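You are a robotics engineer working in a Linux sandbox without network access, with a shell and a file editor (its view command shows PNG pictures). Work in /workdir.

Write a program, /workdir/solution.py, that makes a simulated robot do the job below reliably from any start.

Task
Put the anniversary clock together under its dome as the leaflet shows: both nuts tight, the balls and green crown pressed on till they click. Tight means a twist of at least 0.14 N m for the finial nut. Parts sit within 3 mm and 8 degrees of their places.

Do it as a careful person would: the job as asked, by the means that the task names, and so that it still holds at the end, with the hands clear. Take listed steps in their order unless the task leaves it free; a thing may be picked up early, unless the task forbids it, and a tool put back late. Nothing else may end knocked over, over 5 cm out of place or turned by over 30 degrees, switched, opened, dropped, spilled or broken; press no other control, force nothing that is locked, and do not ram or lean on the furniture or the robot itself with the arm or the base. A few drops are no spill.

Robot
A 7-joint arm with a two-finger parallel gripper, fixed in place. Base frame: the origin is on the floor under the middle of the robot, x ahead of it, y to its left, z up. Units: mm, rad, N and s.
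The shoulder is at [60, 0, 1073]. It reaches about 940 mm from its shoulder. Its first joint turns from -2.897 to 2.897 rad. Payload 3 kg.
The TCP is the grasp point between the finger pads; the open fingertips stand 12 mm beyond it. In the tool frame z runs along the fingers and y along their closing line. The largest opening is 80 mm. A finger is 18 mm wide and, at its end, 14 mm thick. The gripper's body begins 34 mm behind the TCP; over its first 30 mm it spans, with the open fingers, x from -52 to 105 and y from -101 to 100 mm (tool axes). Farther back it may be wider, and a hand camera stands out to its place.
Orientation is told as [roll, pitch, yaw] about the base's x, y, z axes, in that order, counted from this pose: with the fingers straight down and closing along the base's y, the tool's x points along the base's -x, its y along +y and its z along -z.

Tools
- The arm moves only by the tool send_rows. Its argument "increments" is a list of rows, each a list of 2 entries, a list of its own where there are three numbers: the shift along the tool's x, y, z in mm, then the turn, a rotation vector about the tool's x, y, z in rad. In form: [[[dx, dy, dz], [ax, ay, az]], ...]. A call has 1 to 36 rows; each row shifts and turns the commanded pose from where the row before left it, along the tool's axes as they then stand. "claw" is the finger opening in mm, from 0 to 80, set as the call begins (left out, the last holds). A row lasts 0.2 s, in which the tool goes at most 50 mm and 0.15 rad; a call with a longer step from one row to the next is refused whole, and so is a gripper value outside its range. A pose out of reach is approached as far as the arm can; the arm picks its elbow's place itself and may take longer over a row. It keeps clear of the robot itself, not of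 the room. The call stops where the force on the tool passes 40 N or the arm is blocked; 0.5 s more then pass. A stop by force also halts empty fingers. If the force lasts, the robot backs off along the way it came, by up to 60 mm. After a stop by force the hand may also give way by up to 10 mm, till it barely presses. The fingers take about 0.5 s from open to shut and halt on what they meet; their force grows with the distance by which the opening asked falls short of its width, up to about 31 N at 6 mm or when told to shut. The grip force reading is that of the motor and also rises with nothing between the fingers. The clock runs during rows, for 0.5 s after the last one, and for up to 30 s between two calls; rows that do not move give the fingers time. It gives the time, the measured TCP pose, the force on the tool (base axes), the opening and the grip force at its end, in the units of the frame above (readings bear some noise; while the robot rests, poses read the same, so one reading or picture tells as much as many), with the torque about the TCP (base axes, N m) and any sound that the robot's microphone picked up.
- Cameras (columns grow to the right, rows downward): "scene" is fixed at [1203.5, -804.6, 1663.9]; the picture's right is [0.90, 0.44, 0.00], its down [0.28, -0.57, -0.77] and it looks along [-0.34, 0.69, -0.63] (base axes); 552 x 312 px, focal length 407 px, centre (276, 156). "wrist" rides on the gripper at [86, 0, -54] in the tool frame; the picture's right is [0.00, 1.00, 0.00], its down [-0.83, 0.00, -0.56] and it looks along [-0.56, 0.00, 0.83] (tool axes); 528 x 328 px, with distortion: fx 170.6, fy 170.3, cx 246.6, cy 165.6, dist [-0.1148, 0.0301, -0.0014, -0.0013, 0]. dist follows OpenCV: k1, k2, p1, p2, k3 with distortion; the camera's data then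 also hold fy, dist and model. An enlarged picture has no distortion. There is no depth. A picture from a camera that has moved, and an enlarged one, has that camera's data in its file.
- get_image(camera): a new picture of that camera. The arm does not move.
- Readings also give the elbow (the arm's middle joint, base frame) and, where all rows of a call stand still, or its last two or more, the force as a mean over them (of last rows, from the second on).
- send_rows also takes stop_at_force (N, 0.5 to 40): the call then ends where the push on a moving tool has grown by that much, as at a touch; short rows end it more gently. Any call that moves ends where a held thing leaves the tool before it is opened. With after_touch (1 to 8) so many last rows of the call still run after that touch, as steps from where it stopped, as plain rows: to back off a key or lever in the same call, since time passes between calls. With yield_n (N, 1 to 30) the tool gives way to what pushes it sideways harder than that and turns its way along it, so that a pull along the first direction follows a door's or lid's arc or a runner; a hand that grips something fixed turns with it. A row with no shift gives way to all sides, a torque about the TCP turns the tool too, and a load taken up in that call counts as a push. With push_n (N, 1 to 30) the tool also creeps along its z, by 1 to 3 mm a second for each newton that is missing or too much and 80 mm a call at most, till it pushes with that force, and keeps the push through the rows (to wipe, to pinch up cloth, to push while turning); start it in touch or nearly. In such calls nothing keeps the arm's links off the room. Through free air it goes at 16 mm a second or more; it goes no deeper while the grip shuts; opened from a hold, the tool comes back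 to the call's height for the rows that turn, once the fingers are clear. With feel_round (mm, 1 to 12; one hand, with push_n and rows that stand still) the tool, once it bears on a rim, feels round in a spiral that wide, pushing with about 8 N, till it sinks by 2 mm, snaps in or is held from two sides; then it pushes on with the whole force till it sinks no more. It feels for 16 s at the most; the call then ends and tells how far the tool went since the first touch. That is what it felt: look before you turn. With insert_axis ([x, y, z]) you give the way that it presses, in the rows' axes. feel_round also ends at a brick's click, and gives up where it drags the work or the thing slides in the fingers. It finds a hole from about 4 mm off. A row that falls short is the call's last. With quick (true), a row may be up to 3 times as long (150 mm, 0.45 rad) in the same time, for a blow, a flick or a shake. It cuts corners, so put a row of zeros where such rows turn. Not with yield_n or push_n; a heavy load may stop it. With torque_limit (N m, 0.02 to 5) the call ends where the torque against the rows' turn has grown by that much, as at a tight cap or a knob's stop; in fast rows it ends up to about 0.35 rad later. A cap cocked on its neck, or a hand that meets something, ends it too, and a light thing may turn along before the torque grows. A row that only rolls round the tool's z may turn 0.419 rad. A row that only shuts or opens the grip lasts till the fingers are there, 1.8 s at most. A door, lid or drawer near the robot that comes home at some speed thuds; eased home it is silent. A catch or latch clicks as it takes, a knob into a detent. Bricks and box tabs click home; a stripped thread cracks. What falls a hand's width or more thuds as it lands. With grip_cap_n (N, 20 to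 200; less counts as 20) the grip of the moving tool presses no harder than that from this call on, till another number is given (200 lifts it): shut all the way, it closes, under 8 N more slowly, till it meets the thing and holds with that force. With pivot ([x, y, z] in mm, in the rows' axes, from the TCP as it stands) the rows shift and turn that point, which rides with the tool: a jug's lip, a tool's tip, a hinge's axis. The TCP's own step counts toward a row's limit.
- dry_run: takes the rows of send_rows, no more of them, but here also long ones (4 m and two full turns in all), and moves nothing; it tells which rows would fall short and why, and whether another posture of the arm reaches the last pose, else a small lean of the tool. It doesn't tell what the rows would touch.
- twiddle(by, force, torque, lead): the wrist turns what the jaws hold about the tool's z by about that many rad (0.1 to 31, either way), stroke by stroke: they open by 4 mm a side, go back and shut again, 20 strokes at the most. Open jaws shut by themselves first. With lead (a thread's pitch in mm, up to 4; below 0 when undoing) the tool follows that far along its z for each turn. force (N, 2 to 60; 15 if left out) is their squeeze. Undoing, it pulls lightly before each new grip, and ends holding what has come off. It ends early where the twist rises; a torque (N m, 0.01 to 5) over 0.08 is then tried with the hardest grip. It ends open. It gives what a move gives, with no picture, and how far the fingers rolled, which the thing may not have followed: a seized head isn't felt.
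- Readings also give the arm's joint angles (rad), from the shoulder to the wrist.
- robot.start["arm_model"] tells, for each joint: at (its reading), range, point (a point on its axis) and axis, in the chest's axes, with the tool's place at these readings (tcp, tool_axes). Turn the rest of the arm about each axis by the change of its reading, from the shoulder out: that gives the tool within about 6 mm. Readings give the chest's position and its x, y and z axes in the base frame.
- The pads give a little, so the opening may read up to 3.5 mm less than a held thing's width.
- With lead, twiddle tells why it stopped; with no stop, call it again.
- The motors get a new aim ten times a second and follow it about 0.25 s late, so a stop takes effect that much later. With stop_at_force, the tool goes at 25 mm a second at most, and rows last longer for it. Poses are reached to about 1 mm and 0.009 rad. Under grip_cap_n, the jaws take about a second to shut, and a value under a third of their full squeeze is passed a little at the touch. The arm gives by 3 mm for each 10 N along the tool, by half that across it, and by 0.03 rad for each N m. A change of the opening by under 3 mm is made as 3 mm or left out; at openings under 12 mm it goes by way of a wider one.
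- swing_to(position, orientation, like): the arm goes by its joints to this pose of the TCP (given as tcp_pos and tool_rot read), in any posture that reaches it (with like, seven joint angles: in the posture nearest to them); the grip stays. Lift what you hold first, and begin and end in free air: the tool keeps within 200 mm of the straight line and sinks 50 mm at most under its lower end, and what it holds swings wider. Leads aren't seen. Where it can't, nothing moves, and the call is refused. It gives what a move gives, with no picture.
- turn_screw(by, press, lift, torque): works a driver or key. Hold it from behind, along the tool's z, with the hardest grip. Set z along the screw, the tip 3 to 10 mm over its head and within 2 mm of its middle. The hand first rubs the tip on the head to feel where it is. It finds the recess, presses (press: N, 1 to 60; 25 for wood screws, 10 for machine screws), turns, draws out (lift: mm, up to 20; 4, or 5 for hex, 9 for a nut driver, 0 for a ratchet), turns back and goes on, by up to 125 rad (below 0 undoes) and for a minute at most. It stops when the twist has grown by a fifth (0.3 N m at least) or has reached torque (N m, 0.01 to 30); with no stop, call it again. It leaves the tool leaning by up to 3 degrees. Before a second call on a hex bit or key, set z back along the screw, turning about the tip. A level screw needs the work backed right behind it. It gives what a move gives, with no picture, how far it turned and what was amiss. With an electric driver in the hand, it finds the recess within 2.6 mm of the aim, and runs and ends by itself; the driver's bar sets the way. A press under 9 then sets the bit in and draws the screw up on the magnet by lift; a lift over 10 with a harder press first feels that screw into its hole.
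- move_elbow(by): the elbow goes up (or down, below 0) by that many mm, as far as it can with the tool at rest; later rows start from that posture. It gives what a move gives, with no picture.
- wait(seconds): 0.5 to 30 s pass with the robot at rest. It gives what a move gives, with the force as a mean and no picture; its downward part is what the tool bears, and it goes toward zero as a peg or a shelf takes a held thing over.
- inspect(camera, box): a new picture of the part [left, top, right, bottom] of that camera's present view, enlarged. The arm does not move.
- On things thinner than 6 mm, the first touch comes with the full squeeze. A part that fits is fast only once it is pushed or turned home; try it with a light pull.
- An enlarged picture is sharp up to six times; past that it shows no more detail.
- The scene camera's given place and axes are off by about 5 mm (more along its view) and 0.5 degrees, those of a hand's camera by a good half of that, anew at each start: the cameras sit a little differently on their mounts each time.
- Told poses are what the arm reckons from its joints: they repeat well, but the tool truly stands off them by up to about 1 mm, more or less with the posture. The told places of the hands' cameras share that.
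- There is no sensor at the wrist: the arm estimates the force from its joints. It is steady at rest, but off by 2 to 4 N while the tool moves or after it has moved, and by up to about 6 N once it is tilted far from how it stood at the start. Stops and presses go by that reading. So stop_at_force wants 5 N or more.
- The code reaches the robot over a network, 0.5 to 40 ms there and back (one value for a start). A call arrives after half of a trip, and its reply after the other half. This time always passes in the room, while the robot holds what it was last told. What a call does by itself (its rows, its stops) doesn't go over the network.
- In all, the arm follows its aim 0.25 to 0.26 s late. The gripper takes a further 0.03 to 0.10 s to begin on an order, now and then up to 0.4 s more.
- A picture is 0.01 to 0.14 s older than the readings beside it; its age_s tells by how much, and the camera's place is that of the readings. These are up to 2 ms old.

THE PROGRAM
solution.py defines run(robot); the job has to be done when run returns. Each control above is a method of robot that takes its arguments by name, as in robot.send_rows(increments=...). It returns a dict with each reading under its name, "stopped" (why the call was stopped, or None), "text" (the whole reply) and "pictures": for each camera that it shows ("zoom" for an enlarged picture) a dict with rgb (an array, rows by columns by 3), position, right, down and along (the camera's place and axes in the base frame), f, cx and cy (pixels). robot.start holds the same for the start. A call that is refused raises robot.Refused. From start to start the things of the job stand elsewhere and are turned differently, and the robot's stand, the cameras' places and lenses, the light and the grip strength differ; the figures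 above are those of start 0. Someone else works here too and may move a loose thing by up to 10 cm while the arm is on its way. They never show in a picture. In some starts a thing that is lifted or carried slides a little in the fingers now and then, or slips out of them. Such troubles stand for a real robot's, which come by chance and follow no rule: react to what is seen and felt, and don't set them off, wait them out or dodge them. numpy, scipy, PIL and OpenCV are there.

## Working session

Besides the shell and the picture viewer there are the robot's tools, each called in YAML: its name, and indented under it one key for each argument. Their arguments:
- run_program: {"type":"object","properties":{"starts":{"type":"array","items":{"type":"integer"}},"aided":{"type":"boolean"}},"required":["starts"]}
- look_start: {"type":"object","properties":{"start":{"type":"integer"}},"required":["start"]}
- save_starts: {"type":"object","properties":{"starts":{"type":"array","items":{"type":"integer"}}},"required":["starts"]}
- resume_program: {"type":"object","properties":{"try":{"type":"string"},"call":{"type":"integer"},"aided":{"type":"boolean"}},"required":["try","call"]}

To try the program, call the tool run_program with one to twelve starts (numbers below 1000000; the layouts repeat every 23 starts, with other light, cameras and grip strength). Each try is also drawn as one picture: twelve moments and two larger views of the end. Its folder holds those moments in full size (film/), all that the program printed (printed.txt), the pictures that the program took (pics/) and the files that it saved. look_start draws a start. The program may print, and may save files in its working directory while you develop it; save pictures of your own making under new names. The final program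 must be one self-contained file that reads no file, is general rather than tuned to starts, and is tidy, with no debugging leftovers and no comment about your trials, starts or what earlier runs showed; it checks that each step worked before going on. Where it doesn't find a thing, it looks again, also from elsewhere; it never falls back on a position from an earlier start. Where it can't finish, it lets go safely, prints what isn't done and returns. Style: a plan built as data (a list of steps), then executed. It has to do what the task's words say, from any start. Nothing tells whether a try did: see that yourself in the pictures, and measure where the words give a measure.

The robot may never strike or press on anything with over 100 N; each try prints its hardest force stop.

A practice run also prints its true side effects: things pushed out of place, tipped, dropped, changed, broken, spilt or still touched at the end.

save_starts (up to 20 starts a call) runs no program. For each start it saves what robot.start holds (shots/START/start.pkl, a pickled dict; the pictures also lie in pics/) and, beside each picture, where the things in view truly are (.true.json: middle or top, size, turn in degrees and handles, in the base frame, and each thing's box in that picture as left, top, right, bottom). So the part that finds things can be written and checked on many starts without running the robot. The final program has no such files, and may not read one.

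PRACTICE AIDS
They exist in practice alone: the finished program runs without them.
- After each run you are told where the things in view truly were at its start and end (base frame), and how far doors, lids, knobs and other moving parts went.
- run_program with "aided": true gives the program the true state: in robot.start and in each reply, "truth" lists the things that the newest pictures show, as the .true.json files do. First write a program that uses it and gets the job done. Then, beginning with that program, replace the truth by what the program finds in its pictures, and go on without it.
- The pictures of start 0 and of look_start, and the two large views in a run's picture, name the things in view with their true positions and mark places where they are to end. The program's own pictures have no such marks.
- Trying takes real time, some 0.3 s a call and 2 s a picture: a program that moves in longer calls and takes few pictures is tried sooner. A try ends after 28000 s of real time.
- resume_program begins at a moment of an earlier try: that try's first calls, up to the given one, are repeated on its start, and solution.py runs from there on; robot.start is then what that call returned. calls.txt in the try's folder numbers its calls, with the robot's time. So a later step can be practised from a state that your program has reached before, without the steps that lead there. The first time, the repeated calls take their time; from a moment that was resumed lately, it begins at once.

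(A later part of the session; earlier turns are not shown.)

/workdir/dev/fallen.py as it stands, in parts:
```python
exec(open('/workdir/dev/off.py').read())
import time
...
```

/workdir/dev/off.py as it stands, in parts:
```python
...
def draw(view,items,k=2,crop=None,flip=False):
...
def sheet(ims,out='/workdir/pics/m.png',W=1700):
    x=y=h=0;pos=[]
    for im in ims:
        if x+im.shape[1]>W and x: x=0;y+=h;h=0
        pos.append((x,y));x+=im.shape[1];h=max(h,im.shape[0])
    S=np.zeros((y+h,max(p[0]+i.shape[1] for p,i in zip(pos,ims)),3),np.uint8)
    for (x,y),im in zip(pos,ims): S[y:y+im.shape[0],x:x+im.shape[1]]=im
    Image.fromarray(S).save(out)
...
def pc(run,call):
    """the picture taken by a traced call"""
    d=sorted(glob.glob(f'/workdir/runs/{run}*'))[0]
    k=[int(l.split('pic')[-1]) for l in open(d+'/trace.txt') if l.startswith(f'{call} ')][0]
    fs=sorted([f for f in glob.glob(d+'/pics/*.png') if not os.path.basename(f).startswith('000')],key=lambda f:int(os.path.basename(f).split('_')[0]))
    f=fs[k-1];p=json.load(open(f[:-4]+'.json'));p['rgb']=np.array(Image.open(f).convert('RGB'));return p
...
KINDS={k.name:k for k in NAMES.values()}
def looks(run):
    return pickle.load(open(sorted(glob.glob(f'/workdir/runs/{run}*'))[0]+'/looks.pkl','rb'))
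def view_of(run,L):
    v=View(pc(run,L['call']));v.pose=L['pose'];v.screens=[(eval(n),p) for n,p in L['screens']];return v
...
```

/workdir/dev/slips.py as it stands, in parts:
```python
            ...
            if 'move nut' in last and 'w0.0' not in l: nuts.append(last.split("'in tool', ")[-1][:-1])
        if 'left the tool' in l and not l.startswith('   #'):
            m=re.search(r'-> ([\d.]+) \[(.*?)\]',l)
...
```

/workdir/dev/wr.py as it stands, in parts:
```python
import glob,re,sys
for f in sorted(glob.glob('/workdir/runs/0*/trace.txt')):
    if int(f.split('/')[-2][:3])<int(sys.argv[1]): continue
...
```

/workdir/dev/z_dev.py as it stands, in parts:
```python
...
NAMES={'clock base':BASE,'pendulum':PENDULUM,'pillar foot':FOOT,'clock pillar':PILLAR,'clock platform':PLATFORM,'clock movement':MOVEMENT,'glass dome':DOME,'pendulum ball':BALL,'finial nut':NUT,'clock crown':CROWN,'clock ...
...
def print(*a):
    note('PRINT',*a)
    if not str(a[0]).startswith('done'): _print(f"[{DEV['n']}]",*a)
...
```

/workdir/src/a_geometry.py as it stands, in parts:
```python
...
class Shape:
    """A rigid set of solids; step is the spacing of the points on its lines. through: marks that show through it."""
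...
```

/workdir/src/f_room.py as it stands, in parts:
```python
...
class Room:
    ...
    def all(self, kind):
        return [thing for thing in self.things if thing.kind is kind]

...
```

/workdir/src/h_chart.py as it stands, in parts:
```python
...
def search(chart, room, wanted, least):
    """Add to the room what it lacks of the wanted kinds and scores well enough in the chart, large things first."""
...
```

```bash
cd /workdir && cat src/g_planner.py
```

```text
# ---------------------------------------------------------------------------
# Planning: holds, viewpoints and routes
# ---------------------------------------------------------------------------

HOVER, SHORT_HOVER, LIFT, WAY_GAP, CRUISE = 70.0, 40.0, 50.0, 18.0, 100.0
TOUCH = 8.0
SWAY = 0.12


@dataclass(eq=False)
class Seat:
    """Where a part is to be let go, from how high it has to come straight down, and how far it then slides by itself."""
    pose: np.ndarray
    travel: float = 0.0
    cost: float = 0.0
    slide: float = 0.0


@dataclass(eq=False)
class Access:
    """How the hand gets at a part: its pose and opening, the arm's posture, and from how far back it comes."""
    pose: np.ndarray
    angles: np.ndarray
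    opening: float
    cost: float
    hover: float = HOVER


@dataclass(eq=False)
class Move:
    hold: Hold
    seat: Seat
    take: Access
    put: Access
    cost: float


class Planner:
    """failures: the tool poses at which something went wrong; others are then preferred."""

    def __init__(self, arm, camera, room):
        self.arm, self.joints, self.camera, self.room = arm, arm.joints, camera, room
        self.failures = []

    def obstacles(self, *without):
        column = Thing(COLUMN, frame(self.joints.shoulder))
        return Obstacles(self.room.standing(*without) + [column], self.room.table)

    def postures(self, poses):
        """For each tool pose the joint angles, and a cost that is infinite where it can't be reached."""
        flat = np.reshape(poses, (-1, 4, 4))
        _, first, back = np.unique(np.round(flat.reshape(-1, 16), 2) + 0.0, axis=0, return_index=True, return_inverse=True)
        flat = flat[first]
        angles, costs = np.zeros((len(flat), 7)), np.full(len(flat), np.inf)
        above = (Obstacles([], self.room.table).headroom(hand_shape(30), flat) > -0.5) & (flat[:, 2, 2] < 0.2)
        if above.any():
            angles[above], reached = self.joints.solve(flat[above])
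            slack = np.minimum(angles - self.joints.low, self.joints.high - angles)[above]
            cost = (0.4 * np.arccos(np.clip(-flat[above, 2, 2], -1, 1)) + 12 * (np.maximum(0.35 - slack, 0) ** 2).sum(1)
                    + np.abs(angles[above]) @ (0, 0, 0.5, 0, 0.15, 0, 0) + np.maximum(0.3 - angles[above, 5], 0))
            costs[above] = np.where(reached, cost, np.inf)
        return angles[back.ravel()].reshape(*np.shape(poses)[:-2], 7), costs[back.ravel()].reshape(np.shape(poses)[:-2])

    def access(self, pose, angles, width, others, part, rise):
        """Check the ways along the fingers and straight up from a hold on a part; None where they are blocked."""
        along = [backed(pose, by) for by in (0, 15, 35, HOVER)]
        above = [raised(pose, by) for by in np.linspace(0, rise, 2 + int(rise / 30))[1:]]
        part = Obstacles([part], self.room.table, lambda _: -6)
        best = None
        for spare in (7.0, 3.5) if width else (0.0,):
            opening = min(round(width + 2 * spare), 80)
            headroom = others.headroom(hand_shape(opening), pose)
            least = 10.0 if headroom > -0.5 else 0
            for obstacles, path in ((others, along + above), (part, along)):
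                for step in path:
                    floor = 0.8 if obstacles is others else 7
                    room = obstacles.clearance(hand_shape(opening), step) if least > 0 else 0
                    least = min(least, room) if room > floor else 0
            cost = 0.25 * max(4 - least, 0) ** 2 + 0.03 * (10 - least) + 0.2 * (spare == 3.5) + 0.2 * max(2 - headroom, 0)
            if least > 0 and (best is None or cost < best.cost):
                best = Access(pose, angles, opening, cost)
            if least >= 4:
                break
        if best is None:
            return None
        best.cost += sum(gap(failure[:3, 3], pose[:3, 3]) < 12 and np.linalg.norm(turn_between(failure, pose)) < 0.2
                         for failure in self.failures)
        for best.hover in (HOVER, SHORT_HOVER):
            ends, reached = self.joints.solve([backed(pose, best.hover), above[-1]], angles)
            if (reached.all() and np.abs(ends - angles).max() < 1.0
                    and others.link_clearance(self.joints.links(np.r_[ends, [angles]])) > 0):
                return best
            best.cost += 1.0
        return None

    def reach(self, thing, choices, rise=10.0):
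        """The best of some holds on a thing that stays where it is, with its access; None where there is none."""
        poses = thing.pose @ np.reshape([hold.pose for hold in choices], (-1, 4, 4))
        angles, costs = self.postures(poses)
        costs = costs + [hold.cost for hold in choices] + 0.02 * np.abs(angles - self.arm.angles).sum(1)
        others, best, least = self.obstacles(thing), None, np.inf
        for index in np.argsort(costs):
            if costs[index] >= least:
                break
            access = self.access(poses[index], angles[index], choices[index].width, others, thing, rise)
            if access and costs[index] + access.cost < least:
                best, least = (choices[index], access), costs[index] + access.cost
        return best

    def move(self, thing, seats, choices):
        """The best way to bring a thing to one of the seats in one of the holds; None where there is none."""
        in_hand, kind = thing is self.room.held, thing.kind
        others = self.obstacles(thing)
        grips = np.array([hold.pose for hold in choices])
        take_angles, take_costs = (np.array([self.arm.angles]), np.zeros(1)) if in_hand else self.postures(thing.pose @ grips)
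        usable = np.flatnonzero(np.isfinite(take_costs))
        goals = [replace(seat, pose=seat.pose @ frame(turn=Z * 2 * np.pi * k / kind.turns))
                 for seat in seats for k in range(kind.turns if seat.pose[2, 2] > 0.9 else 1)]
        if not len(usable) or not goals:
            return None
        puts = np.array([goal.pose for goal in goals])[:, None] @ grips[usable]
        put_angles, costs = self.postures(puts)
        costs = (costs + (take_costs + [hold.cost for hold in choices])[usable] + [[goal.cost] for goal in goals]
                 + 0.04 * np.abs(put_angles - take_angles[usable]).sum(-1))
        known = {}

        def checked(pose, angles, width, place, rise):
            key = (np.round(pose, 1) + 0.0).tobytes()
            if key not in known:
                known[key] = self.access(pose, angles, width, others, Thing(kind, place), rise)
            return known[key]

        best = None
        for row, column in zip(*np.unravel_index(np.argsort(costs, axis=None), costs.shape)):
            if costs[row, column] >= (best.cost if best else np.inf):
                break
            goal, index = goals[row], usable[column]
            hold = choices[index]
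            take = (Access(self.arm.pose, self.arm.angles, hold.width, 0.0) if in_hand
                    else checked(thing.pose @ hold.pose, take_angles[index], hold.width, thing.pose, LIFT))
            put = take and checked(puts[row, column], put_angles[row, column], hold.width, goal.pose, goal.travel + LIFT)
            if put and (best is None or costs[row, column] + take.cost + put.cost < best.cost):
                best = Move(hold, goal, take, put, costs[row, column] + take.cost + put.cost)
        return best

    def free_spots(self, thing, count=3):
        """Points of the table, well apart and well inside its edge, with room round them and in easy reach."""
        shoulder = self.joints.shoulder
        points = flat_grid(850, 25) + (*shoulder[:2], self.room.table)
        points = points[np.abs(np.arctan2(points[:, 1], points[:, 0] - shoulder[0])) < 2.0]
        points = points[beyond(self.room.bare_points, points) < -50]
        room = np.min([distance_from(other, points) for other in self.room.standing(thing)], axis=0)
        room -= np.linalg.norm((thing.corners - thing.middle)[:, :2], axis=1).max()
        merit = np.minimum(room, 110) - 0.3 * np.abs(np.linalg.norm((points - shoulder)[:, :2], axis=1) - 520)
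        merit[(room < 25) | (distance_from(thing, points) < 30) & (thing is not self.room.held)] = -np.inf
        chosen = []
        while len(chosen) < count and np.isfinite(merit).any():
            chosen.append(points[np.argmax(merit)])
            merit[np.linalg.norm(points - chosen[-1], axis=1) < 80] = -np.inf
        return chosen

    def table_seats(self, thing, rest):
        """Seats at any heading on free spots of the table, for the thing in one of its resting turns.
        A lying thing keeps the side down that is down now, or else the one away from the hand."""
        down = -thing.pose[2, :3] if thing is not self.room.held else self.room.grasp.pose[:3, 2]
        turn = rest if rest is UPRIGHT else rest @ frame(turn=-Z * heading(down))
        yaws = [0] if rest is UPRIGHT and thing.kind.turns == ROUND else np.radians(range(0, 360, 30))
        return [Seat(shifted(resting(thing.kind.shape, frame(turn=Z * yaw) @ turn), spot), 0.0, 0.1 * rank)
                for rank, spot in enumerate(self.free_spots(thing)) for yaw in yaws]

    def bodies(self):
        """The shapes that move with the tool, with their poses in its frame."""
        hand = [(hand_shape(round(self.arm.opening)), np.eye(4))]
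        return hand + ([(self.room.held.kind.shape, inverse(self.room.grasp.pose))] if self.room.held else [])

    def room_at(self, obstacles, poses, allowances=0.0, enough=-np.inf):
        """The least gap, plus each pose's allowance, round the hand and what it holds. It stops under enough."""
        poses = np.reshape(poses, (-1, 4, 4))
        allowances = np.broadcast_to(allowances, len(poses))
        least = min((obstacles.headroom(shape, poses @ place) + allowances).min() for shape, place in self.bodies())
        for (pose, allowance), (shape, place) in itertools.product(zip(poses, allowances), self.bodies()):
            if least >= enough:
                least = min(least, obstacles.clearance(shape, pose @ place) + allowance)
        return least

    def viewpoints(self, thing, distance, pitches=(0.0, -0.3, 0.3), row=-0.1):
        """Tool poses, with their postures, that show the thing, each from another direction than those before.
        row tells how far down the picture it is to appear, in focal lengths."""
        target, mount = thing.middle, self.camera.mount
        outward = heading(target - self.joints.shoulder)
        poses = np.array([hand_at((0, 0, 0), outward + yaw, pitch)
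                          for yaw in np.radians(range(0, 360, 30)) for pitch in pitches for _ in range(3)])
        ranges = distance + np.resize([0, 50, 120], len(poses))
        sights = poses[:, :3, :3] @ mount[:3, :3] @ unit([0, row, 1])
        poses[:, :3, 3] = target - sights * ranges[:, None] - poses[:, :3, :3] @ mount[:3, 3]
        angles, costs = self.postures(poses)
        costs = (0.3 * costs + (ranges - distance) / 100 + 0.05 * np.abs(angles - self.arm.angles).sum(1)
                 + np.tile(np.repeat(0.15 * np.arange(len(pitches)), 3), 12))
        dots = thing.corners[::max(1, len(thing.corners) // 20)]
        obstacles, checked = self.obstacles(), set()
        while np.isfinite(costs).any():
            index = int(np.argmin(costs))
            if index in checked:
                yield poses[index], angles[index]
                costs = costs + 6 * np.maximum(sights @ sights[index] - 0.45, 0) ** 2
                costs[index] = np.inf
            elif (self.room_at(obstacles, poses[index], 0, WAY_GAP) < WAY_GAP
                  or obstacles.link_clearance(self.joints.links(angles[index])) < 0):
                costs[index] = np.inf
            else:
                eye = (poses[index] @ mount)[:3, 3]
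                costs[index] += 3 * np.any([other.kind.shape.hides(other.pose, dots, eye) for other
                                            in self.room.standing(thing, *thing.members)] or [[0]], axis=0).mean()
                costs[index] += 0.02 * (WAY_GAP - min(self.room_at(self.round_dome(), poses[index]), WAY_GAP))
                checked.add(index)

    def round_dome(self):
        """The loose dome with a wide berth, since it is tall and may have been moved."""
        return Obstacles([dome for dome in self.room.loose(DOME) if dome is not self.room.held], 0.0, lambda _: 70)

    def is_clear(self, obstacles, poses, share):
        """Whether a way keeps that share of the wanted gap. Near its ends it may be as tight as it is at them."""
        wanted = np.full(len(poses), WAY_GAP + (SWAY * self.room.held.kind.shape.radius if self.room.held else 0))
        for end in (poses[0], poses[-1]):
            away = np.linalg.norm((poses - end)[:, :3] * (80, 80, 80, 1) * [[1], [1], [0.3]], axis=(1, 2))
            wanted = np.minimum(wanted, self.room_at(obstacles, end) + 0.15 * away)
        return self.room_at(obstacles, poses, 1 - np.minimum(share * wanted, wanted), 0) > 0

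    def steadied(self, start, end):
        """The postures up to one, with enough on the way that a large held part tilts no more than at the two ends."""
        held = self.room.held
        if held is None or held.kind.shape.radius < 40:
            return [end]
        line = np.linspace(start, end, 3)
        poses = self.joints.forward(line)[0]
        first, middle, last = poses[:, :3, :3] @ self.room.grasp.pose[2, :3]
        if angle_between(middle, first + last) < SWAY / 2:
            return [end]
        (posture,), (reached,) = self.joints.solve(turned(poses[1], np.cross(middle, unit(first + last))), line[1])
        if not reached or np.abs(posture - line[1]).max() > 0.4 * np.abs(end - start).max():
            return [end]
        return self.steadied(start, posture) + self.steadied(posture, end)

    def ways(self, goal, angles):
        """Ever higher ways to the goal (up, across and down), each as the postures at its corners, its tool poses,
        and whether it leaves the forearm room enough, or as much as at its ends."""
        ends, obstacles, shoulder = (self.arm.pose, goal), self.obstacles(), self.joints.shoulder
        lowest = min(end[2, 3] for end in ends)
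        enough = min(obstacles.link_clearance(self.joints.links([self.arm.angles, angles])) - 2, 10)
        if gap(goal[:3, 3], self.arm.pose[:3, 3]) > 100:
            lowest = max(lowest, *(end[2, 3] + CRUISE - obstacles.headroom(shape, end @ place)
                                   for end in ends for shape, place in self.bodies()))
        for rise, inward in itertools.product((0, 40, 90, 150, 220, 300, 380), (0, 0.6)):
            vias = [shifted(end, Z * max(lowest + rise - end[2, 3], 0) - level(heading(end[:3, 3] - shoulder))
                            * inward * (gap(end[:3, 3], shoulder) - 550)) for end in ends]
            postures, reached = self.joints.solve(vias, [self.arm.angles, angles])
            corners = [self.arm.angles, postures[0], *self.steadied(*postures), angles]
            way = np.concatenate([[self.arm.angles]] + [joint_line(*pair) for pair in zip(corners, corners[1:])])
            room = obstacles.link_clearance(self.joints.links(way[::2]))
            if reached.all() and room > -10:
                yield corners, self.joints.forward(way)[0], room > enough

    def route(self, goal, angles):
        """The corners of the lowest way that is well clear, or else of one that will do; None where there is none."""
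        obstacles, dome, tight = self.obstacles(), self.round_dome(), []
        for corners, poses, roomy in self.ways(goal, angles):
            if roomy and self.is_clear(obstacles, poses, 0.85) and self.is_clear(dome, poses[::3], 0.1):
                return corners
            tight.append((corners, poses, roomy))
        tight.sort(key=lambda way: not way[2])
        return next((corners for share in (0.85, 0.5) for corners, poses, _ in tight if self.is_clear(obstacles, poses, share)), None)

    def draw_back(self):
        """Take the hand straight out of a tight place, along the freest of a few lines. Tells whether it did."""
        here, obstacles = self.arm.pose, self.obstacles()
        inward = -level(heading(here[:3, 3] - self.joints.shoulder))
        lines = [between(here, shifted(here, 100 * unit(way)), 10)
                 for way in (Z, -here[:3, 2], Z - here[:3, 2], Z + inward, 2 * Z + inward)]
        lines = [line for line in lines if self.joints.solve(line[-1], self.arm.angles)[1].all()]
        rooms = [min(self.room_at(obstacles, line), 5) for line in lines]
        if not lines or max(rooms) < min(self.room_at(obstacles, here), 3) - 1.5:
            return False
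        return self.arm.follow(lines[np.argmax(rooms)][-1:], 5, stop_at_force=TOUCH)

    def travel(self, goal, near=None):
        """Bring the tool to a pose in free air, in a posture near the given one."""
        (angles,), (reached,) = self.joints.solve(goal, near)
        if not reached:
            raise NoWay("the place is out of the arm's reach")
        corners = self.route(goal, angles)
        if corners is None and self.arm.pose[2, 3] < self.room.table + 300 and self.draw_back():
            corners = self.route(goal, angles)
        if corners is None:
            raise NoWay("there is no clear way for the arm")
        stops = [stop for start, end in zip(corners, corners[1:]) if np.linalg.norm((end - start) * LEVERS) > 8
                 for stop in joint_line(start, end, 650)][:-1] + corners[-1:]
        for pose, posture in zip([*self.joints.forward(stops)[0][:-1], goal], stops):
            if not self.arm.swing(pose, posture):
                raise Trouble(f"the arm was stopped on its way ({self.arm.reply['stopped']})")
```

```bash
cd /workdir && cat > /tmp/sl.py <<'E'
exec(open('/workdir/dev/off.py').read())
for f in sorted(glob.glob('/workdir/runs/0*/trace.txt')):
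    run=f.split('/')[-2]
    if int(run[:3])<36 or not os.path.exists(f[:-9]+'looks.pkl'): continue
    T=open(f).read().split('\n');LL=None
    for i,l in enumerate(T):
        if 'left the tool' in l and not l.startswith('   #'):
            n=int(l.split()[0]);m=re.search(r'-> ([\d.]+) (\[.*?\]) (\[.*?\])',l);p=np.array(eval(m[2]))
            kind=[x for x in T[i:i+6] if 'slipped' in x]
            if not kind: continue
            k=re.search(r'the (\w+) slipped',kind[0])[1]
            LL=LL or looks(run);name=[a for a,b in NAMES.items() if b.name==k][0]
            before=[t for L in LL if L['call']<n for t in L['truth'] if t['name']==name]
            after=[t for L in LL if n<L['call']<n+120 and L['kind']==k for t in L['truth'] if t['name']==name]
            new=[t for t in after if t['centre'][2]<790 and all(np.linalg.norm(np.array(t['centre'])-b['centre'])>3 for b in before)]
            print(run,n,k,l.split()[1],'h',round(p[2]-740),'went',(np.array(new[0]['centre'])-p)[:2] if new else None,new and new[0]['tilt'], [x[x.index('heard'):][:30] for x in T[i:i+5] if 'heard' in x])
E
OMP_NUM_THREADS=1 python3 /tmp/sl.py; python3 - <<'E'
exec(open('/workdir/dev/off.py').read())
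ims=[cv2.resize(np.array(Image.open(f).convert('RGB')),None,fx=1,fy=1) for f in sorted(glob.glob('/workdir/runs/056_start138/pics/000_scene.png'))]
ims+=[pc('056_start138',n)['rgb'] for n in (204,213)]
sheet(ims)
E
```

```text
037_start2 1993 ball send_rows h 63 went [ 4.2 81.4] 155 []
037_start2 2709 ball swing_to h 157 went None [] ["heard: thud', 'stopped: the he"]
037_start4 313 ball send_rows h 54 went [-43.3  11.5] 81 []
037_start4 1149 ball send_rows h 64 went [  49.7 -104.8] 123 []
037_start4 1618 ball send_rows h 64 went [  1.2 -65. ] 81 []
037_start4 1779 ball swing_to h 54 went None [] []
038_start18 178 ball send_rows h 61 went [ 23.9 -40.9] 81 []
039_start4 801 movement send_rows h 104 went [-2.3 -2.4] 0 []
040_start18 545 foot send_rows h 63 went [ 30.6 -37.8] 180 []
040_start22 469 pillar send_rows h 98 went None [] []
040_start7 60 movement send_rows h 122 went None [] []
040_start7 439 ball send_rows h 65 went [-27.8 -47.8] 81 []
041_start13 723 dome send_rows h 284 went None [] []
043_start33 542 platform send_rows h 136 went None [] []
043_start38 464 ball send_rows h 77 went [  9.6 -96.2] 123 []
043_start38 1682 foot send_rows h 65 went [ 9.5 17.2] 180 []
044_start26 303 ball send_rows h 77 went [ 68.3 -64.9] 155 []
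044_start33 456 pillar send_rows h 105 went [ 27.2 -32.4] 90 []
046_start73 513 pillar send_rows h 105 went None [] []
047_start70 485 pillar send_rows h 97 went None [] []
047_start74 223 ball send_rows h 66 went [11.7 46.3] 81 []
047_start75 254 ball send_rows h 65 went [ 63.  -17.2] 81 []
049_start84 1029 foot send_rows h 56 went [3.3 0. ] 90 []
049_start90 507 nut send_rows h 64 went [-36.1  26.9] 90 []
050_start99 64 movement send_rows h 97 went None [] []
056_start137 633 nut send_rows h 58 went [-6.2 -8.3] 90 []
056_start138 209 ball send_rows h 65 went None [] ["heard: thud, thud']"]
```

View /workdir/pics/m.png

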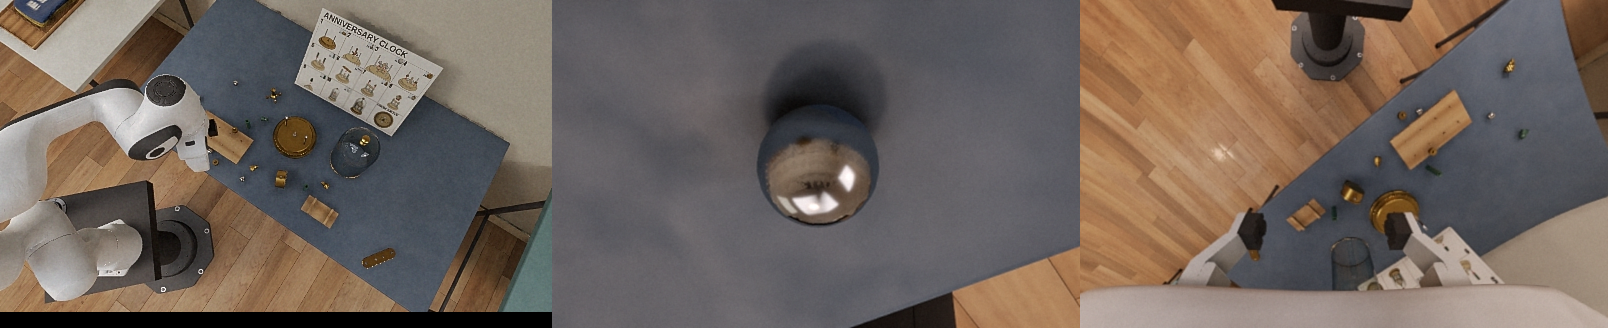

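```bash
cd /workdir && awk '/===== screw nut 2/,/end screw nut 2/' runs/056_start139/trace.txt | grep -v "inspect\|swing_to\|get_image" | cut -c1-250 | head -120
```

```text
   # ===== screw nut 2 tight
   # STATE 597
   # update base 2 True [0.77, 0.77] [298.44, 490.78, 739.54] ERR [0.4, 0.8, -1.0] tilt 0/0 yaw -0/0.0
   # update nut 2 True [0.52, 0.7] [512.61, 500.2, 749.16] ERR [1.1, 0.2, 0.2] tilt 90/90 yaw -15/-15.0
   # update dome 2 True [0.82, 0.8] [556.52, 613.4, 739.11] ERR [1.5, -0.6, -0.7] tilt 0/0 yaw 0/78.0
   # move nut 0.1s None
   # move nut 1.8s ('cost', 3.88, 'slide', 0.0, 'open', 44, 44, 'take z', [0.07, 0.25, -0.97], 'put z', [0.0, -0.26, -0.97], 'in tool', [-0.0, 15.0, 8.0])
612 send_rows {'increments': 2, 'claw': 44.0} -> 967.6 [606.7, 422.2, 927.3] [0.0, -0.3, 2.389] F[-1.3, -0.5, -2.4] w44.2 T-0.16 []
   # update nut 1 True [0.62] [512.01, 499.4, 749.21] ERR [0.5, -0.6, 0.2] tilt 90/90 yaw -15/-15.0
   # update dome 1 True [0.76] [555.77, 617.39, 739.05] ERR [0.8, 3.4, -0.8] tilt 0/0 yaw 0/78.0
618 send_rows {'increments': 3} -> 973.9 [524.5, 487.4, 781.1] [0.005, -0.26, 1.31] F[-0.7, 0.8, -2.7] w44.2 T0.1 []
619 send_rows {'increments': 10, 'stop_at_force': 8.0} -> 976.4 [526.3, 492.9, 756.9] [0.005, -0.26, 1.31] F[0.0, 0.9, -2.4] w44.2 T0.19 []
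620 send_rows {'increments': 2, 'claw': 0.0} -> 978.0 [525.8, 493.4, 756.9] [-0.002, -0.258, 1.312] F[-0.4, 1.4, -2.2] w29.2 T0.18 []
621 send_rows {'increments': 5} -> 979.6 [525.9, 493.4, 807.0] [0.0, -0.258, 1.312] F[-0.6, 0.2, -4.8] w29.2 T-0.05 []
626 send_rows {'increments': 4, 'stop_at_force': 8.0} -> 988.9 [34.8, 577.3, 765.1] [-0.002, -0.262, -1.564] F[-0.3, 0.3, -2.5] w29.2 T0.04 []
627 send_rows {'increments': 1, 'stop_at_force': 8.0} -> 989.6 [34.8, 577.2, 765.3] [-0.002, -0.262, -1.564] F[-0.4, 0.4, -2.4] w29.2 T0.04 []
628 send_rows {'increments': 12, 'stop_at_force': 6.0} -> 992.5 [35.5, 577.2, 756.9] [-0.002, -0.262, -1.564] F[0.5, 0.5, -2.4] w29.2 T0.06 []
629 send_rows {'increments': 1, 'stop_at_force': 8.0} -> 993.2 [35.5, 577.3, 756.9] [-0.002, -0.262, -1.564] F[0.5, -0.5, 0.4] w29.2 T0.07 []
630 send_rows {'increments': 1} -> 994.0 [35.3, 577.1, 757.7] [-0.002, -0.262, -1.564] F[0.6, 0.1, -2.6] w29.2 T-0.03 []
   # lower -> -0.01 ERR [0.3, 1.9, 0.0] tilt 90/90 yaw -90/88.0
631 send_rows {'increments': 2, 'claw': 44.0} -> 995.1 [35.3, 577.1, 757.7] [-0.002, -0.262, -1.564] F[0.5, 0.2, -2.3] w44.5 T-0.03 []
632 send_rows {'increments': 6} -> 996.8 [35.3, 594.6, 826.2] [-0.002, -0.262, -1.564] F[-0.1, -0.4, -4.5] w44.5 T-0.07 []
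   # update nut 2 True [0.63, 0.57] [49.34, 579.06, 749.08] ERR [-0.6, 0.4, 0.1] tilt 90/90 yaw -173/97.0
   # move nut 0.6s ('cost', 1.36, 'slide', 0, 'open', 33, 33, 'take z', [-0.0, -0.0, -1.0], 'put z', [-0.87, 0.5, -0.0], 'in tool', [6.4, 0.0, 7.0])
637 send_rows {'increments': 2, 'claw': 33.0} -> 1005.1 [35.4, 579.6, 846.3] [0.002, 0.0, 1.614] F[0.3, 0.0, -3.8] w33.3 T-0.01 []
   # update nut 1 True [0.81] [50.36, 579.28, 749.03] ERR [0.5, 0.6, 0.0] tilt 90/90 yaw -173/97.0
640 send_rows {'increments': 3} -> 1009.3 [44.2, 578.0, 781.6] [0.002, 0.004, -3.032] F[-0.3, 0.1, -2.3] w33.3 T0.09 []
641 send_rows {'increments': 9, 'stop_at_force': 8.0} -> 1011.7 [43.7, 579.2, 756.0] [0.002, 0.004, -3.032] F[0.0, -0.1, -2.5] w33.3 T0.19 []
642 send_rows {'increments': 2, 'claw': 0.0} -> 1012.8 [43.7, 579.1, 755.8] [0.002, 0.004, -3.032] F[0.0, -0.1, -2.5] w17.0 T0.17 []
643 send_rows {'increments': 5} -> 1014.3 [43.5, 578.9, 806.4] [0.002, 0.004, -3.032] F[0.0, 1.0, -4.9] w17.0 T-0.05 []
   # held nut [0.76] in tool [6.02, 0.05, 8.09] [-1.0, 0.0, -0.01] ERR [0.8, 1.2, -0.8] tilt 90/90 yaw -171/97.0
   # move nut 0.2s ('cost', 1.21, 'slide', 0, 'open', 19.0, 33, 'take z', [0.0, -0.0, -1.0], 'put z', [-0.87, 0.5, -0.01], 'in tool', [6.0, 0.1, 8.1])
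   # held nut [0.7] in tool [5.82, 0.1, 8.22] [-1.0, 0.01, -0.01] ERR [-0.4, 0.5, -0.7] tilt 0/1 yaw 150/-7.0
   # update base 1 True [0.35] [304.28, 489.35, 739.01] ERR [6.3, -0.6, -1.5] tilt 0/0 yaw -1/0.0
651 send_rows {'increments': 5, 'stop_at_force': 8.0} -> 1022.8 [359.0, 484.1, 869.8] [0.181, -1.56, 2.422] F[-1.9, 2.4, -2.0] w17.0 T0.24 []
652 send_rows {'increments': 1, 'stop_at_force': 8.0} -> 1023.5 [359.8, 484.8, 870.0] [0.161, -1.56, 2.445] F[-2.3, 1.5, -2.3] w17.0 T0.06 []
653 send_rows {'increments': 12, 'stop_at_force': 6.0} -> 1025.7 [359.6, 485.0, 867.1] [0.177, -1.56, 2.428] F[-1.4, 1.2, -1.5] w17.0 T0.12 ["stopped in row 8: the force on the tool changed by as much as was asked; the commanded pose now lies on the 
   # lower -> 6.18 ERR [-0.5, 1.0, 0.2] tilt 0/1 yaw 149/-8.0
654 send_rows {'increments': 9, 'stop_at_force': 8.0} -> 1027.2 [359.6, 485.1, 867.0] [0.085, -1.565, 2.52] F[-1.5, 1.3, -1.6] w17.0 T0.15 ["stopped in row 5: the force on the tool changed by as much as was asked; the commanded pose now lies on the r
655 send_rows {'increments': 5, 'push_n': 8, 'feel_round': 4, 'insert_axis': [1.0, -0.0, 0.01]} -> 1032.6 [362.1, 480.1, 858.6] [-0.377, -1.571, 2.984] F[-0.7, 2.1, -1.6] w17.0 T0.25 ['the tool went since the first touch: [2.3, -4.9, -8.5]', 'stopped
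   # insert -> True nut [2.76, -4.4, -2.32]
656 send_rows {'increments': 2, 'claw': 33.0} -> 1033.7 [362.1, 480.1, 858.6] [-0.366, -1.571, 2.972] F[-0.8, 2.2, -2.1] w33.0 T0.23 ['heard: thud']
657 send_rows {'increments': 6} -> 1035.5 [422.4, 444.5, 858.6] [-0.237, -1.569, 2.843] F[-1.2, 2.4, -2.4] w33.0 T0.49 []
   # update base 2 True [0.72, 0.68] [298.36, 491.12, 739.41] ERR [0.4, 1.1, -1.1] tilt 0/0 yaw -0/0.0
   # update base 2 True [0.67, 0.72] [298.52, 491.22, 739.54] ERR [0.5, 1.2, -1.0] tilt 0/0 yaw -0/0.0
   # update base 2 True [0.67, 0.72] [298.59, 490.91, 739.56] ERR [0.6, 0.9, -0.9] tilt 0/0 yaw -0/0.0
   # height_over TROUBLE the nut is not on the clock
   # PRINT trouble (screw nut 2 tight): the nut is not on the clock
   # STATE 682
683 send_rows {'increments': 2, 'claw': 80.0} -> 1077.3 [359.0, 469.4, 964.6] [-0.002, -0.299, 2.089] F[0.3, 1.8, -2.3] w79.9 T0.16 []
   # update base 2 True [0.77, 0.77] [298.32, 490.76, 739.43] ERR [0.3, 0.8, -1.1] tilt 0/0 yaw -0/0.0
   # update nut 2 True [0.73, 0.62] [486.94, 544.83, 749.11] ERR [0.6, 0.9, 0.1] tilt 90/90 yaw 119/-151.0
   # update dome 2 True [0.74, 0.75] [555.56, 614.69, 738.96] ERR [0.6, 0.7, -0.9] tilt 0/0 yaw 0/78.0
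   # move nut 0.1s None
   # move nut 2.2s None
   # move nut 17.9s None
   # update dome 2 True [0.75, 0.79] [556.35, 614.29, 739.2] ERR [1.3, 0.3, -0.6] tilt 0/0 yaw 0/78.0
   # move dome 0.2s ('cost', 0.32, 'slide', 0.0, 'open', 37, 37, 'take z', [0.18, 0.18, -0.97], 'put z', [-0.07, 0.25, -0.97], 'in tool', [59.5, 0.0, 225.7])
720 send_rows {'increments': 2, 'claw': 37.0} -> 1133.4 [601.5, 495.3, 1054.3] [0.002, -0.3, 1.943] F[-0.1, 1.1, -3.7] w37.1 T0.17 []
   # update dome 1 True [0.72] [556.55, 614.43, 739.2] ERR [1.6, 0.4, -0.7] tilt 0/0 yaw 0/78.0
725 send_rows {'increments': 3} -> 1140.8 [550.9, 609.6, 996.5] [-0.002, -0.264, 0.789] F[-0.7, 1.5, -3.2] w37.1 T0.09 []
726 send_rows {'increments': 10, 'stop_at_force': 8.0} -> 1143.4 [555.9, 613.9, 972.2] [-0.002, -0.264, 0.789] F[-0.6, 0.8, -3.5] w37.1 T-0.14 []
727 send_rows {'increments': 2, 'claw': 0.0} -> 1144.5 [555.6, 614.0, 972.0] [-0.002, -0.264, 0.789] F[-1.7, 1.0, -3.5] w23.8 T-0.16 []
728 send_rows {'increments': 5} -> 1146.0 [556.1, 613.8, 1022.6] [-0.002, -0.262, 0.789] F[0.1, 1.3, -8.6] w23.8 T-0.17 []
733 send_rows {'increments': 4, 'stop_at_force': 8.0} -> 1153.2 [-165.1, 598.9, 980.8] [0.0, -0.265, 1.836] F[-0.8, 0.6, -6.8] w23.8 T0.21 []
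734 send_rows {'increments': 1, 'stop_at_force': 8.0} -> 1153.9 [-164.5, 598.6, 980.3] [0.0, -0.265, 1.836] F[-0.6, 0.6, -6.7] w23.8 T0.17 []
735 send_rows {'increments': 12, 'stop_at_force': 6.0} -> 1156.9 [-164.6, 598.6, 972.3] [0.0, -0.265, 1.836] F[-0.9, 0.3, -6.8] w23.8 T-0.04 []
736 send_rows {'increments': 1, 'stop_at_force': 8.0} -> 1157.6 [-164.8, 598.8, 972.2] [-0.001, -0.265, 1.836] F[-1.5, 0.4, -4.0] w23.8 T-0.05 []
737 send_rows {'increments': 1} -> 1158.3 [-164.2, 598.4, 972.3] [0.0, -0.264, 1.836] F[-1.1, 0.0, -7.6] w23.8 T-0.09 []
   # lower -> -0.28 ERR [-0.7, 1.3, -0.4] tilt 0/0 yaw 60/138.0
738 send_rows {'increments': 2, 'claw': 37.0} -> 1159.5 [-164.3, 598.4, 972.3] [0.0, -0.264, 1.836] F[-0.8, -0.4, -3.5] w36.7 T-0.11 []
739 send_rows {'increments': 6} -> 1161.2 [-159.3, 580.7, 1040.5] [0.0, -0.265, 1.834] F[-1.8, 1.9, -4.8] w36.7 T-0.09 []
   # PRINT trouble (screw nut 2 tight): there was no way to bring the nut to its place
   # STATE 739
   # update base 2 True [0.78, 0.78] [298.57, 491.05, 739.46] ERR [0.6, 1.0, -1.0] tilt 0/0 yaw -0/0.0
   # update nut 2 True [0.63, 0.73] [487.12, 544.31, 748.92] ERR [0.8, 0.4, -0.1] tilt 90/90 yaw 119/-151.0
   # move nut 0.3s ('cost', 1.3, 'slide', 0, 'open', 33, 33, 'take z', [-0.0, -0.0, -1.0], 'put z', [-0.97, 0.26, -0.0], 'in tool', [6.4, 0.0, 7.0])
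752 send_rows {'increments': 2, 'claw': 33.0} -> 1180.6 [481.9, 560.8, 846.0] [0.002, -0.002, 0.929] F[0.0, 0.0, -4.0] w32.6 T-0.19 []
   # update nut 1 True [0.82] [487.68, 543.63, 748.84] ERR [1.3, -0.3, -0.2] tilt 90/90 yaw 119/-151.0
755 send_rows {'increments': 3} -> 1184.2 [484.5, 549.6, 780.9] [0.002, 0.001, 2.082] F[-0.7, 0.6, -2.8] w32.6 T-0.01 []
756 send_rows {'increments': 9, 'stop_at_force': 8.0} -> 1186.5 [484.5, 549.5, 756.3] [0.002, 0.001, 2.082] F[-0.4, 0.0, -1.6] w32.6 T0.08 []
757 send_rows {'increments': 2, 'claw': 0.0} -> 1187.7 [484.2, 549.5, 755.7] [0.002, 0.001, 2.082] F[-0.3, 0.1, -0.7] w17.0 T0.06 []
758 send_rows {'increments': 5} -> 1189.2 [484.3, 548.2, 805.7] [0.002, 0.001, 2.082] F[0.5, 0.7, -3.4] w17.0 T0.09 []
   # held nut [0.75] in tool [6.05, 0.07, 7.93] [-1.0, 0.0, -0.01] ERR [-0.0, 0.1, -1.1] tilt 89/90 yaw 121/-151.0
   # move nut 0.2s ('cost', 1.14, 'slide', 0, 'open', 19.0, 33, 'take z', [-0.0, -0.0, -1.0], 'put z', [-0.97, 0.26, -0.01], 'in tool', [6.1, 0.1, 7.9])
   # held nut [0.72] in tool [6.05, 0.11, 7.93] [-1.0, 0.0, -0.01] ERR [-0.1, 0.3, -1.6] tilt 0/1 yaw 165/-127.0
   # update base 1 True [0.39] [304.23, 490.17, 738.95] ERR [6.2, 0.2, -1.5] tilt 0/0 yaw -1/0.0
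765 send_rows {'increments': 5, 'stop_at_force': 8.0} -> 1197.3 [359.4, 487.1, 870.6] [0.007, -1.557, 2.866] F[-0.7, 2.2, -2.8] w17.0 T0.31 []
766 send_rows {'increments': 1, 'stop_at_force': 8.0} -> 1198.0 [360.0, 488.0, 870.0] [0.014, -1.557, 2.859] F[-1.2, 1.6, -2.9] w17.0 T0.21 []
767 send_rows {'increments': 12, 'stop_at_force': 6.0} -> 1200.0 [359.6, 488.2, 867.2] [0.021, -1.557, 2.852] F[-1.4, 1.5, -1.7] w17.0 T0.31 ["stopped in row 7: the force on the tool changed by as much as was asked; the commanded pose now lies on the
   # lower -> 6.08 ERR [-1.0, 0.2, 0.0] tilt 0/1 yaw 165/-128.0
768 send_rows {'increments': 9, 'stop_at_force': 8.0} -> 1201.6 [359.6, 488.1, 867.2] [0.019, -1.557, 2.852] F[-1.6, 1.1, -1.6] w17.0 T0.23 ["stopped in row 5: the force on the tool changed by as much as was asked; the commanded pose now lies on the 
769 send_rows {'increments': 5, 'push_n': 8, 'feel_round': 4, 'insert_axis': [1.0, -0.0, 0.01]} -> 1210.9 [353.4, 488.4, 861.8] [0.031, -1.557, 2.842] F[-0.8, 1.8, -1.9] w17.0 T0.29 ['the tool went since the first touch: [-6.3, 0.2, -5.5]', 'stopped 
   # insert -> False nut [-6.41, 0.91, 0.68]
770 send_rows {'increments': 5} -> 1212.4 [359.9, 487.8, 900.4] [-0.068, -1.557, 2.941] F[-0.5, 2.8, -4.1] w17.0 T0.32 []
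   # held nut [0.72] in tool [6.22, 0.1, 7.98] [-1.0, 0.0, -0.0] ERR [-0.7, 0.1, -0.9] tilt 1/1 yaw 164/-128.0
   # update base 1 True [0.26] [311.43, 488.97, 739.23] ERR [9.4, -0.0, -1.3] tilt 0/0 yaw -1/0.0
773 send_rows {'increments': 4, 'stop_at_force': 8.0} -> 1214.5 [367.6, 485.9, 869.9] [1.107, -1.567, 1.749] F[-0.7, 1.5, -2.2] w17.0 T0.43 []
774 send_rows {'increments': 1, 'stop_at_force': 8.0} -> 1215.2 [367.4, 485.9, 870.0] [1.091, -1.567, 1.765] F[-0.7, 1.5, -2.1] w17.0 T0.44 []
775 send_rows {'increments': 12, 'stop_at_force': 6.0} -> 1217.7 [367.8, 485.6, 866.9] [1.099, -1.568, 1.756] F[-0.5, 1.6, -2.2] w17.0 T0.13 ["stopped in row 10: the force on the tool changed by as much as was asked; the commanded pose now lies on th
   # lower -> 5.44 ERR [-0.9, -0.2, -0.3] tilt 0/1 yaw 163/-129.0
776 send_rows {'increments': 9, 'stop_at_force': 8.0} -> 1219.3 [367.5, 485.6, 867.2] [1.037, -1.567, 1.821] F[0.6, 1.3, -2.6] w17.0 T0.15 ["stopped in row 5: the force on the tool changed by as much as was asked; the commanded pose now lies on the r
777 send_rows {'increments': 5, 'push_n': 8, 'feel_round': 4, 'insert_axis': [1.0, -0.0, 0.0]} -> 1233.4 [376.2, 482.4, 845.2] [0.042, -1.518, 2.834] F[-0.6, 1.4, -2.0] w17.0 T0.35 ['the tool went since the first touch: [8.1, -3.1, -13.3]', 'stopped 
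   # insert -> False nut [9.08, -3.36, -16.26]
778 send_rows {'increments': 8} -> 1235.5 [367.2, 486.5, 901.9] [-2.339, -1.571, -1.077] F[-0.2, 1.7, -3.9] w17.0 T0.12 []
   # held nut [0.74] in tool [6.14, 0.11, 8.0] [-1.0, 0.0, -0.01] ERR [0.1, 0.7, -1.3] tilt 1/0 yaw 164/-128.0
   # update base 1 True [0.26] [319.41, 489.41, 739.03] ERR [17.4, 0.4, -1.5] tilt 0/0 yaw -0/0.0
781 send_rows {'increments': 5, 'stop_at_force': 8.0} -> 1237.7 [376.3, 487.3, 870.9] [0.291, -1.564, 2.585] F[-1.2, 2.7, -3.0] w17.0 T0.34 []
782 send_rows {'increments': 1, 'stop_at_force': 8.0} -> 1238.4 [376.8, 487.9, 870.1] [0.272, -1.564, 2.602] F[-1.4, 2.2, -3.1] w17.0 T0.33 []
783 send_rows {'increments': 12, 'stop_at_force': 6.0} -> 1241.3 [376.8, 487.2, 861.7] [0.265, -1.562, 2.609] F[-1.1, 2.1, -2.8] w17.0 T0.19 []
784 send_rows {'increments': 1, 'stop_at_force': 8.0} -> 1242.0 [376.8, 487.4, 860.2] [0.286, -1.564, 2.588] F[-1.3, 2.4, -2.3] w17.0 T0.3 []
   # lower -> -1.04 ERR [-0.9, 0.4, 0.0] tilt 0/1 yaw 165/-128.0
   # insert -> True nut [0.2, 0.21, -1.04]
785 send_rows {'increments': 2, 'claw': 33.0} -> 1243.2 [376.8, 487.4, 860.2] [0.283, -1.562, 2.592] F[-1.4, 2.3, -1.9] w33.0 T0.29 []
786 send_rows {'increments': 6} -> 1244.9 [445.0, 469.5, 861.1] [0.267, -1.562, 2.609] F[-1.2, 1.6, -3.0] w33.0 T0.26 []
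   # update base 2 True [0.47, 0.43] [309.22, 490.79, 738.9] ERR [7.2, 1.8, -1.6] tilt 0/0 yaw -1/0.0
   # update base 2 True [0.67, 0.72] [301.97, 490.35, 739.42] ERR [-0.0, 1.3, -1.1] tilt 0/0 yaw -0/0.0
   # update base 2 True [0.67, 0.72] [301.98, 490.24, 739.55] ERR [-0.0, 1.2, -0.9] tilt 0/0 yaw -0/0.0
   # height_over TROUBLE the nut is not on the clock
   # PRINT trouble (screw nut 2 tight): the nut is not on the clock
```

```bash
cd /workdir && cat > /tmp/b1.py <<'E'
exec(open('/workdir/dev/off.py').read())
run='056_start139';LL=[L for L in looks(run) if L['kind']=='base' and L['call'] in (650,764,772)]
ims=[]
for L in LL:
    v=view_of(run,L)
    sh=Shape([]) if 0 else None
    print(L['call'],L['prior'][:3,3],[m[0] for m in L['members']],v.eye,v.pose[:3,2])
    items=[(KINDS[k].shape,p) for k,p in L['members']]
    ims.append(draw(v,items,k=1.5 if 0 else 2))
    ims.append(cv2.resize(v.rgb,None,fx=1,fy=1))
sheet(ims,W=1700)
E
OMP_NUM_THREADS=1 python3 /tmp/b1.py; sed -n 135,245p src/f_room.py
```

```text
650 [298.44 490.78 739.54] ['base', 'platform', 'pillar', 'pillar', 'foot', 'foot', 'nut'] [397.14 461.07 817.74] [-0.72  0.42  0.55]
764 [298.57 491.05 739.46] ['base', 'platform', 'pillar', 'pillar', 'foot', 'foot', 'nut'] [403.64 476.11 817.62] [-0.81  0.22  0.55]
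772 [304.23 490.17 738.95] ['base', 'platform', 'pillar', 'pillar', 'foot', 'foot', 'nut'] [409.05 474.54 816.33] [-0.8   0.22  0.55]
    return -np.array([cv2.pointPolygonTest(outline, (float(x), float(y)), True) for x, y, _ in points])


def distance_from(thing, points):
    return beyond(thing.corners, points)


def pinches(thing, yaws=range(0, 360, 15), pitches=(0, -15, 15, -30, 30, 40), depths=(5, 8)):
    """Holds from any side on a thing as it lies, closing about square on its surface."""
    skin, found = carry(thing.pose, thing.kind.shape.skin), []
    for rank, point in enumerate(carry(thing.pose, np.reshape(thing.kind.pinch_at, (-1, 3)))):
        for yaw, pitch, depth in grid(np.radians(yaws), np.radians(pitches), depths):
            tool = hand_at(point, yaw, pitch) @ frame(-Z * depth)
            x, y, z = carry(inverse(tool), skin).T
            across = y[(np.abs(x) < 9) & (z < 12) & (z > -5)]
            inner = y[(np.abs(x) < 8) & (z < 9.5) & (z > -5)]
            askew = abs(np.sin(2 * angle_between(tool[:3, 1], thing.pose[:3, 2])))
            if askew < 0.6 and len(inner):
                play = np.ptp(across) - np.ptp(inner)
                cost = 1 + 2 * askew + 2 * abs(tool[:3, 1] @ thing.pose[:3, 2]) + 0.3 * rank + 0.05 * depth + 1.5 * (play > 4)
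                found.append(Hold(inverse(thing.pose) @ tool @ frame(Y * (across.min() + across.max()) / 2), np.ptp(across),
                                  cost, play))
    return found


class Room:
    """The things on the table, and the one in the hand with the hold on it. bare_points: where the table was seen.
    lost: what is to be searched for. mistaken: what was glimpsed from afar, and was not there at a closer look."""

    def __init__(self):
        self.table = 740.0
        self.things, self.lost, self.mistaken = [], [], []
        self.bare_points = np.zeros((0, 3))
        self.held, self.grasp = None, None

    def all(self, kind):
        return [thing for thing in self.things if thing.kind is kind]

    def loose(self, kind):
        return [thing for thing in self.all(kind) if not thing.built]

    def built(self):
        return [thing for thing in self.things if thing.built]

    def missing(self, kinds):
        return [kind for kind in kinds if len(self.all(kind)) < kind.count]

    def standing(self, *without):
        return [thing for thing in self.things if thing is not self.held and thing not in without]

    def group(self, kind):
        """As one thing: the pendulum with its balls, or the base with all that is fixed to it."""
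        root = self.all(kind)[0]
        members = [thing for thing in self.built()
                   if (thing.kind in (PENDULUM, BALL)) == (kind is PENDULUM) and thing.kind is not DOME]
        pieces = [(thing.kind.shape, inverse(root.pose) @ thing.pose) for thing in members]
        shape = Shape([solid for shape, pose in pieces for solid in placed(shape.solids, pose)],
                      [mark for shape, pose in pieces for mark in placed(shape.marks, pose)], kind.shape.step)
        return Thing(replace(kind, shape=shape), root.pose, built=True, members=tuple(members))

    def put(self, thing, pose):
        """Note a new pose. A group takes its members along, and the base all that is built on it."""
        change = pose @ np.linalg.inv(thing.pose)
        riders = self.built() if any(member.kind is BASE for member in thing.members) else thing.members
        for rider in riders:
            rider.pose = change @ rider.pose
        thing.pose = pose

    def lose(self, thing):
        """Note that a thing is not where it was thought to be."""
        self.lost.append(thing)
        if thing.doubt >= GLIMPSED:
            self.mistaken.append(thing)
        if thing in self.things:
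            self.things.remove(thing)
        if thing is self.held:
            self.held = None


class Obstacles:
    """Things and the table, as something to keep clear of."""

    FAR = 25.0

    def __init__(self, things, table, berth=lambda thing: thing.kind.berth + thing.doubt):
        self.table = table
        self.things = [(thing.middle, thing.kind.shape.radius, carry(thing.pose, thing.kind.shape.skin), berth(thing))
                       for thing in things]

    def clearance(self, shape, pose):
        """The least gap between the shape at this pose and the things."""
        middle, least = carry(pose, shape.middle), self.FAR
        for centre, radius, skin, berth in self.things:
            if np.linalg.norm(centre - middle) < shape.radius + radius + berth + self.FAR:
                least = min(least, shape.outside(pose, skin, least + berth).min() - berth)
        return least

    def headroom(self, shape, poses):
        """The gap between the shape and the table at each pose, less an allowance for errors in its turn."""
        corners = np.concatenate(shape.hulls)
        heights = poses[..., 2, :3] @ corners.T + poses[..., 2, 3:] - 0.025 * np.linalg.norm(corners, axis=1)
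        return heights.min(-1) - self.table

    def link_clearance(self, links):
        """The least gap between the forearm, given as points, and the table or the things."""
        least = links[..., 2].min() - self.table
        for centre, radius, skin, berth in self.things:
            near = links[np.linalg.norm(links - centre, axis=-1) < radius + LINK_RADIUS + berth + self.FAR]
            if len(near):
                least = min(least, cdist(near, skin[::4]).min() - berth)
        return least - LINK_RADIUS
```

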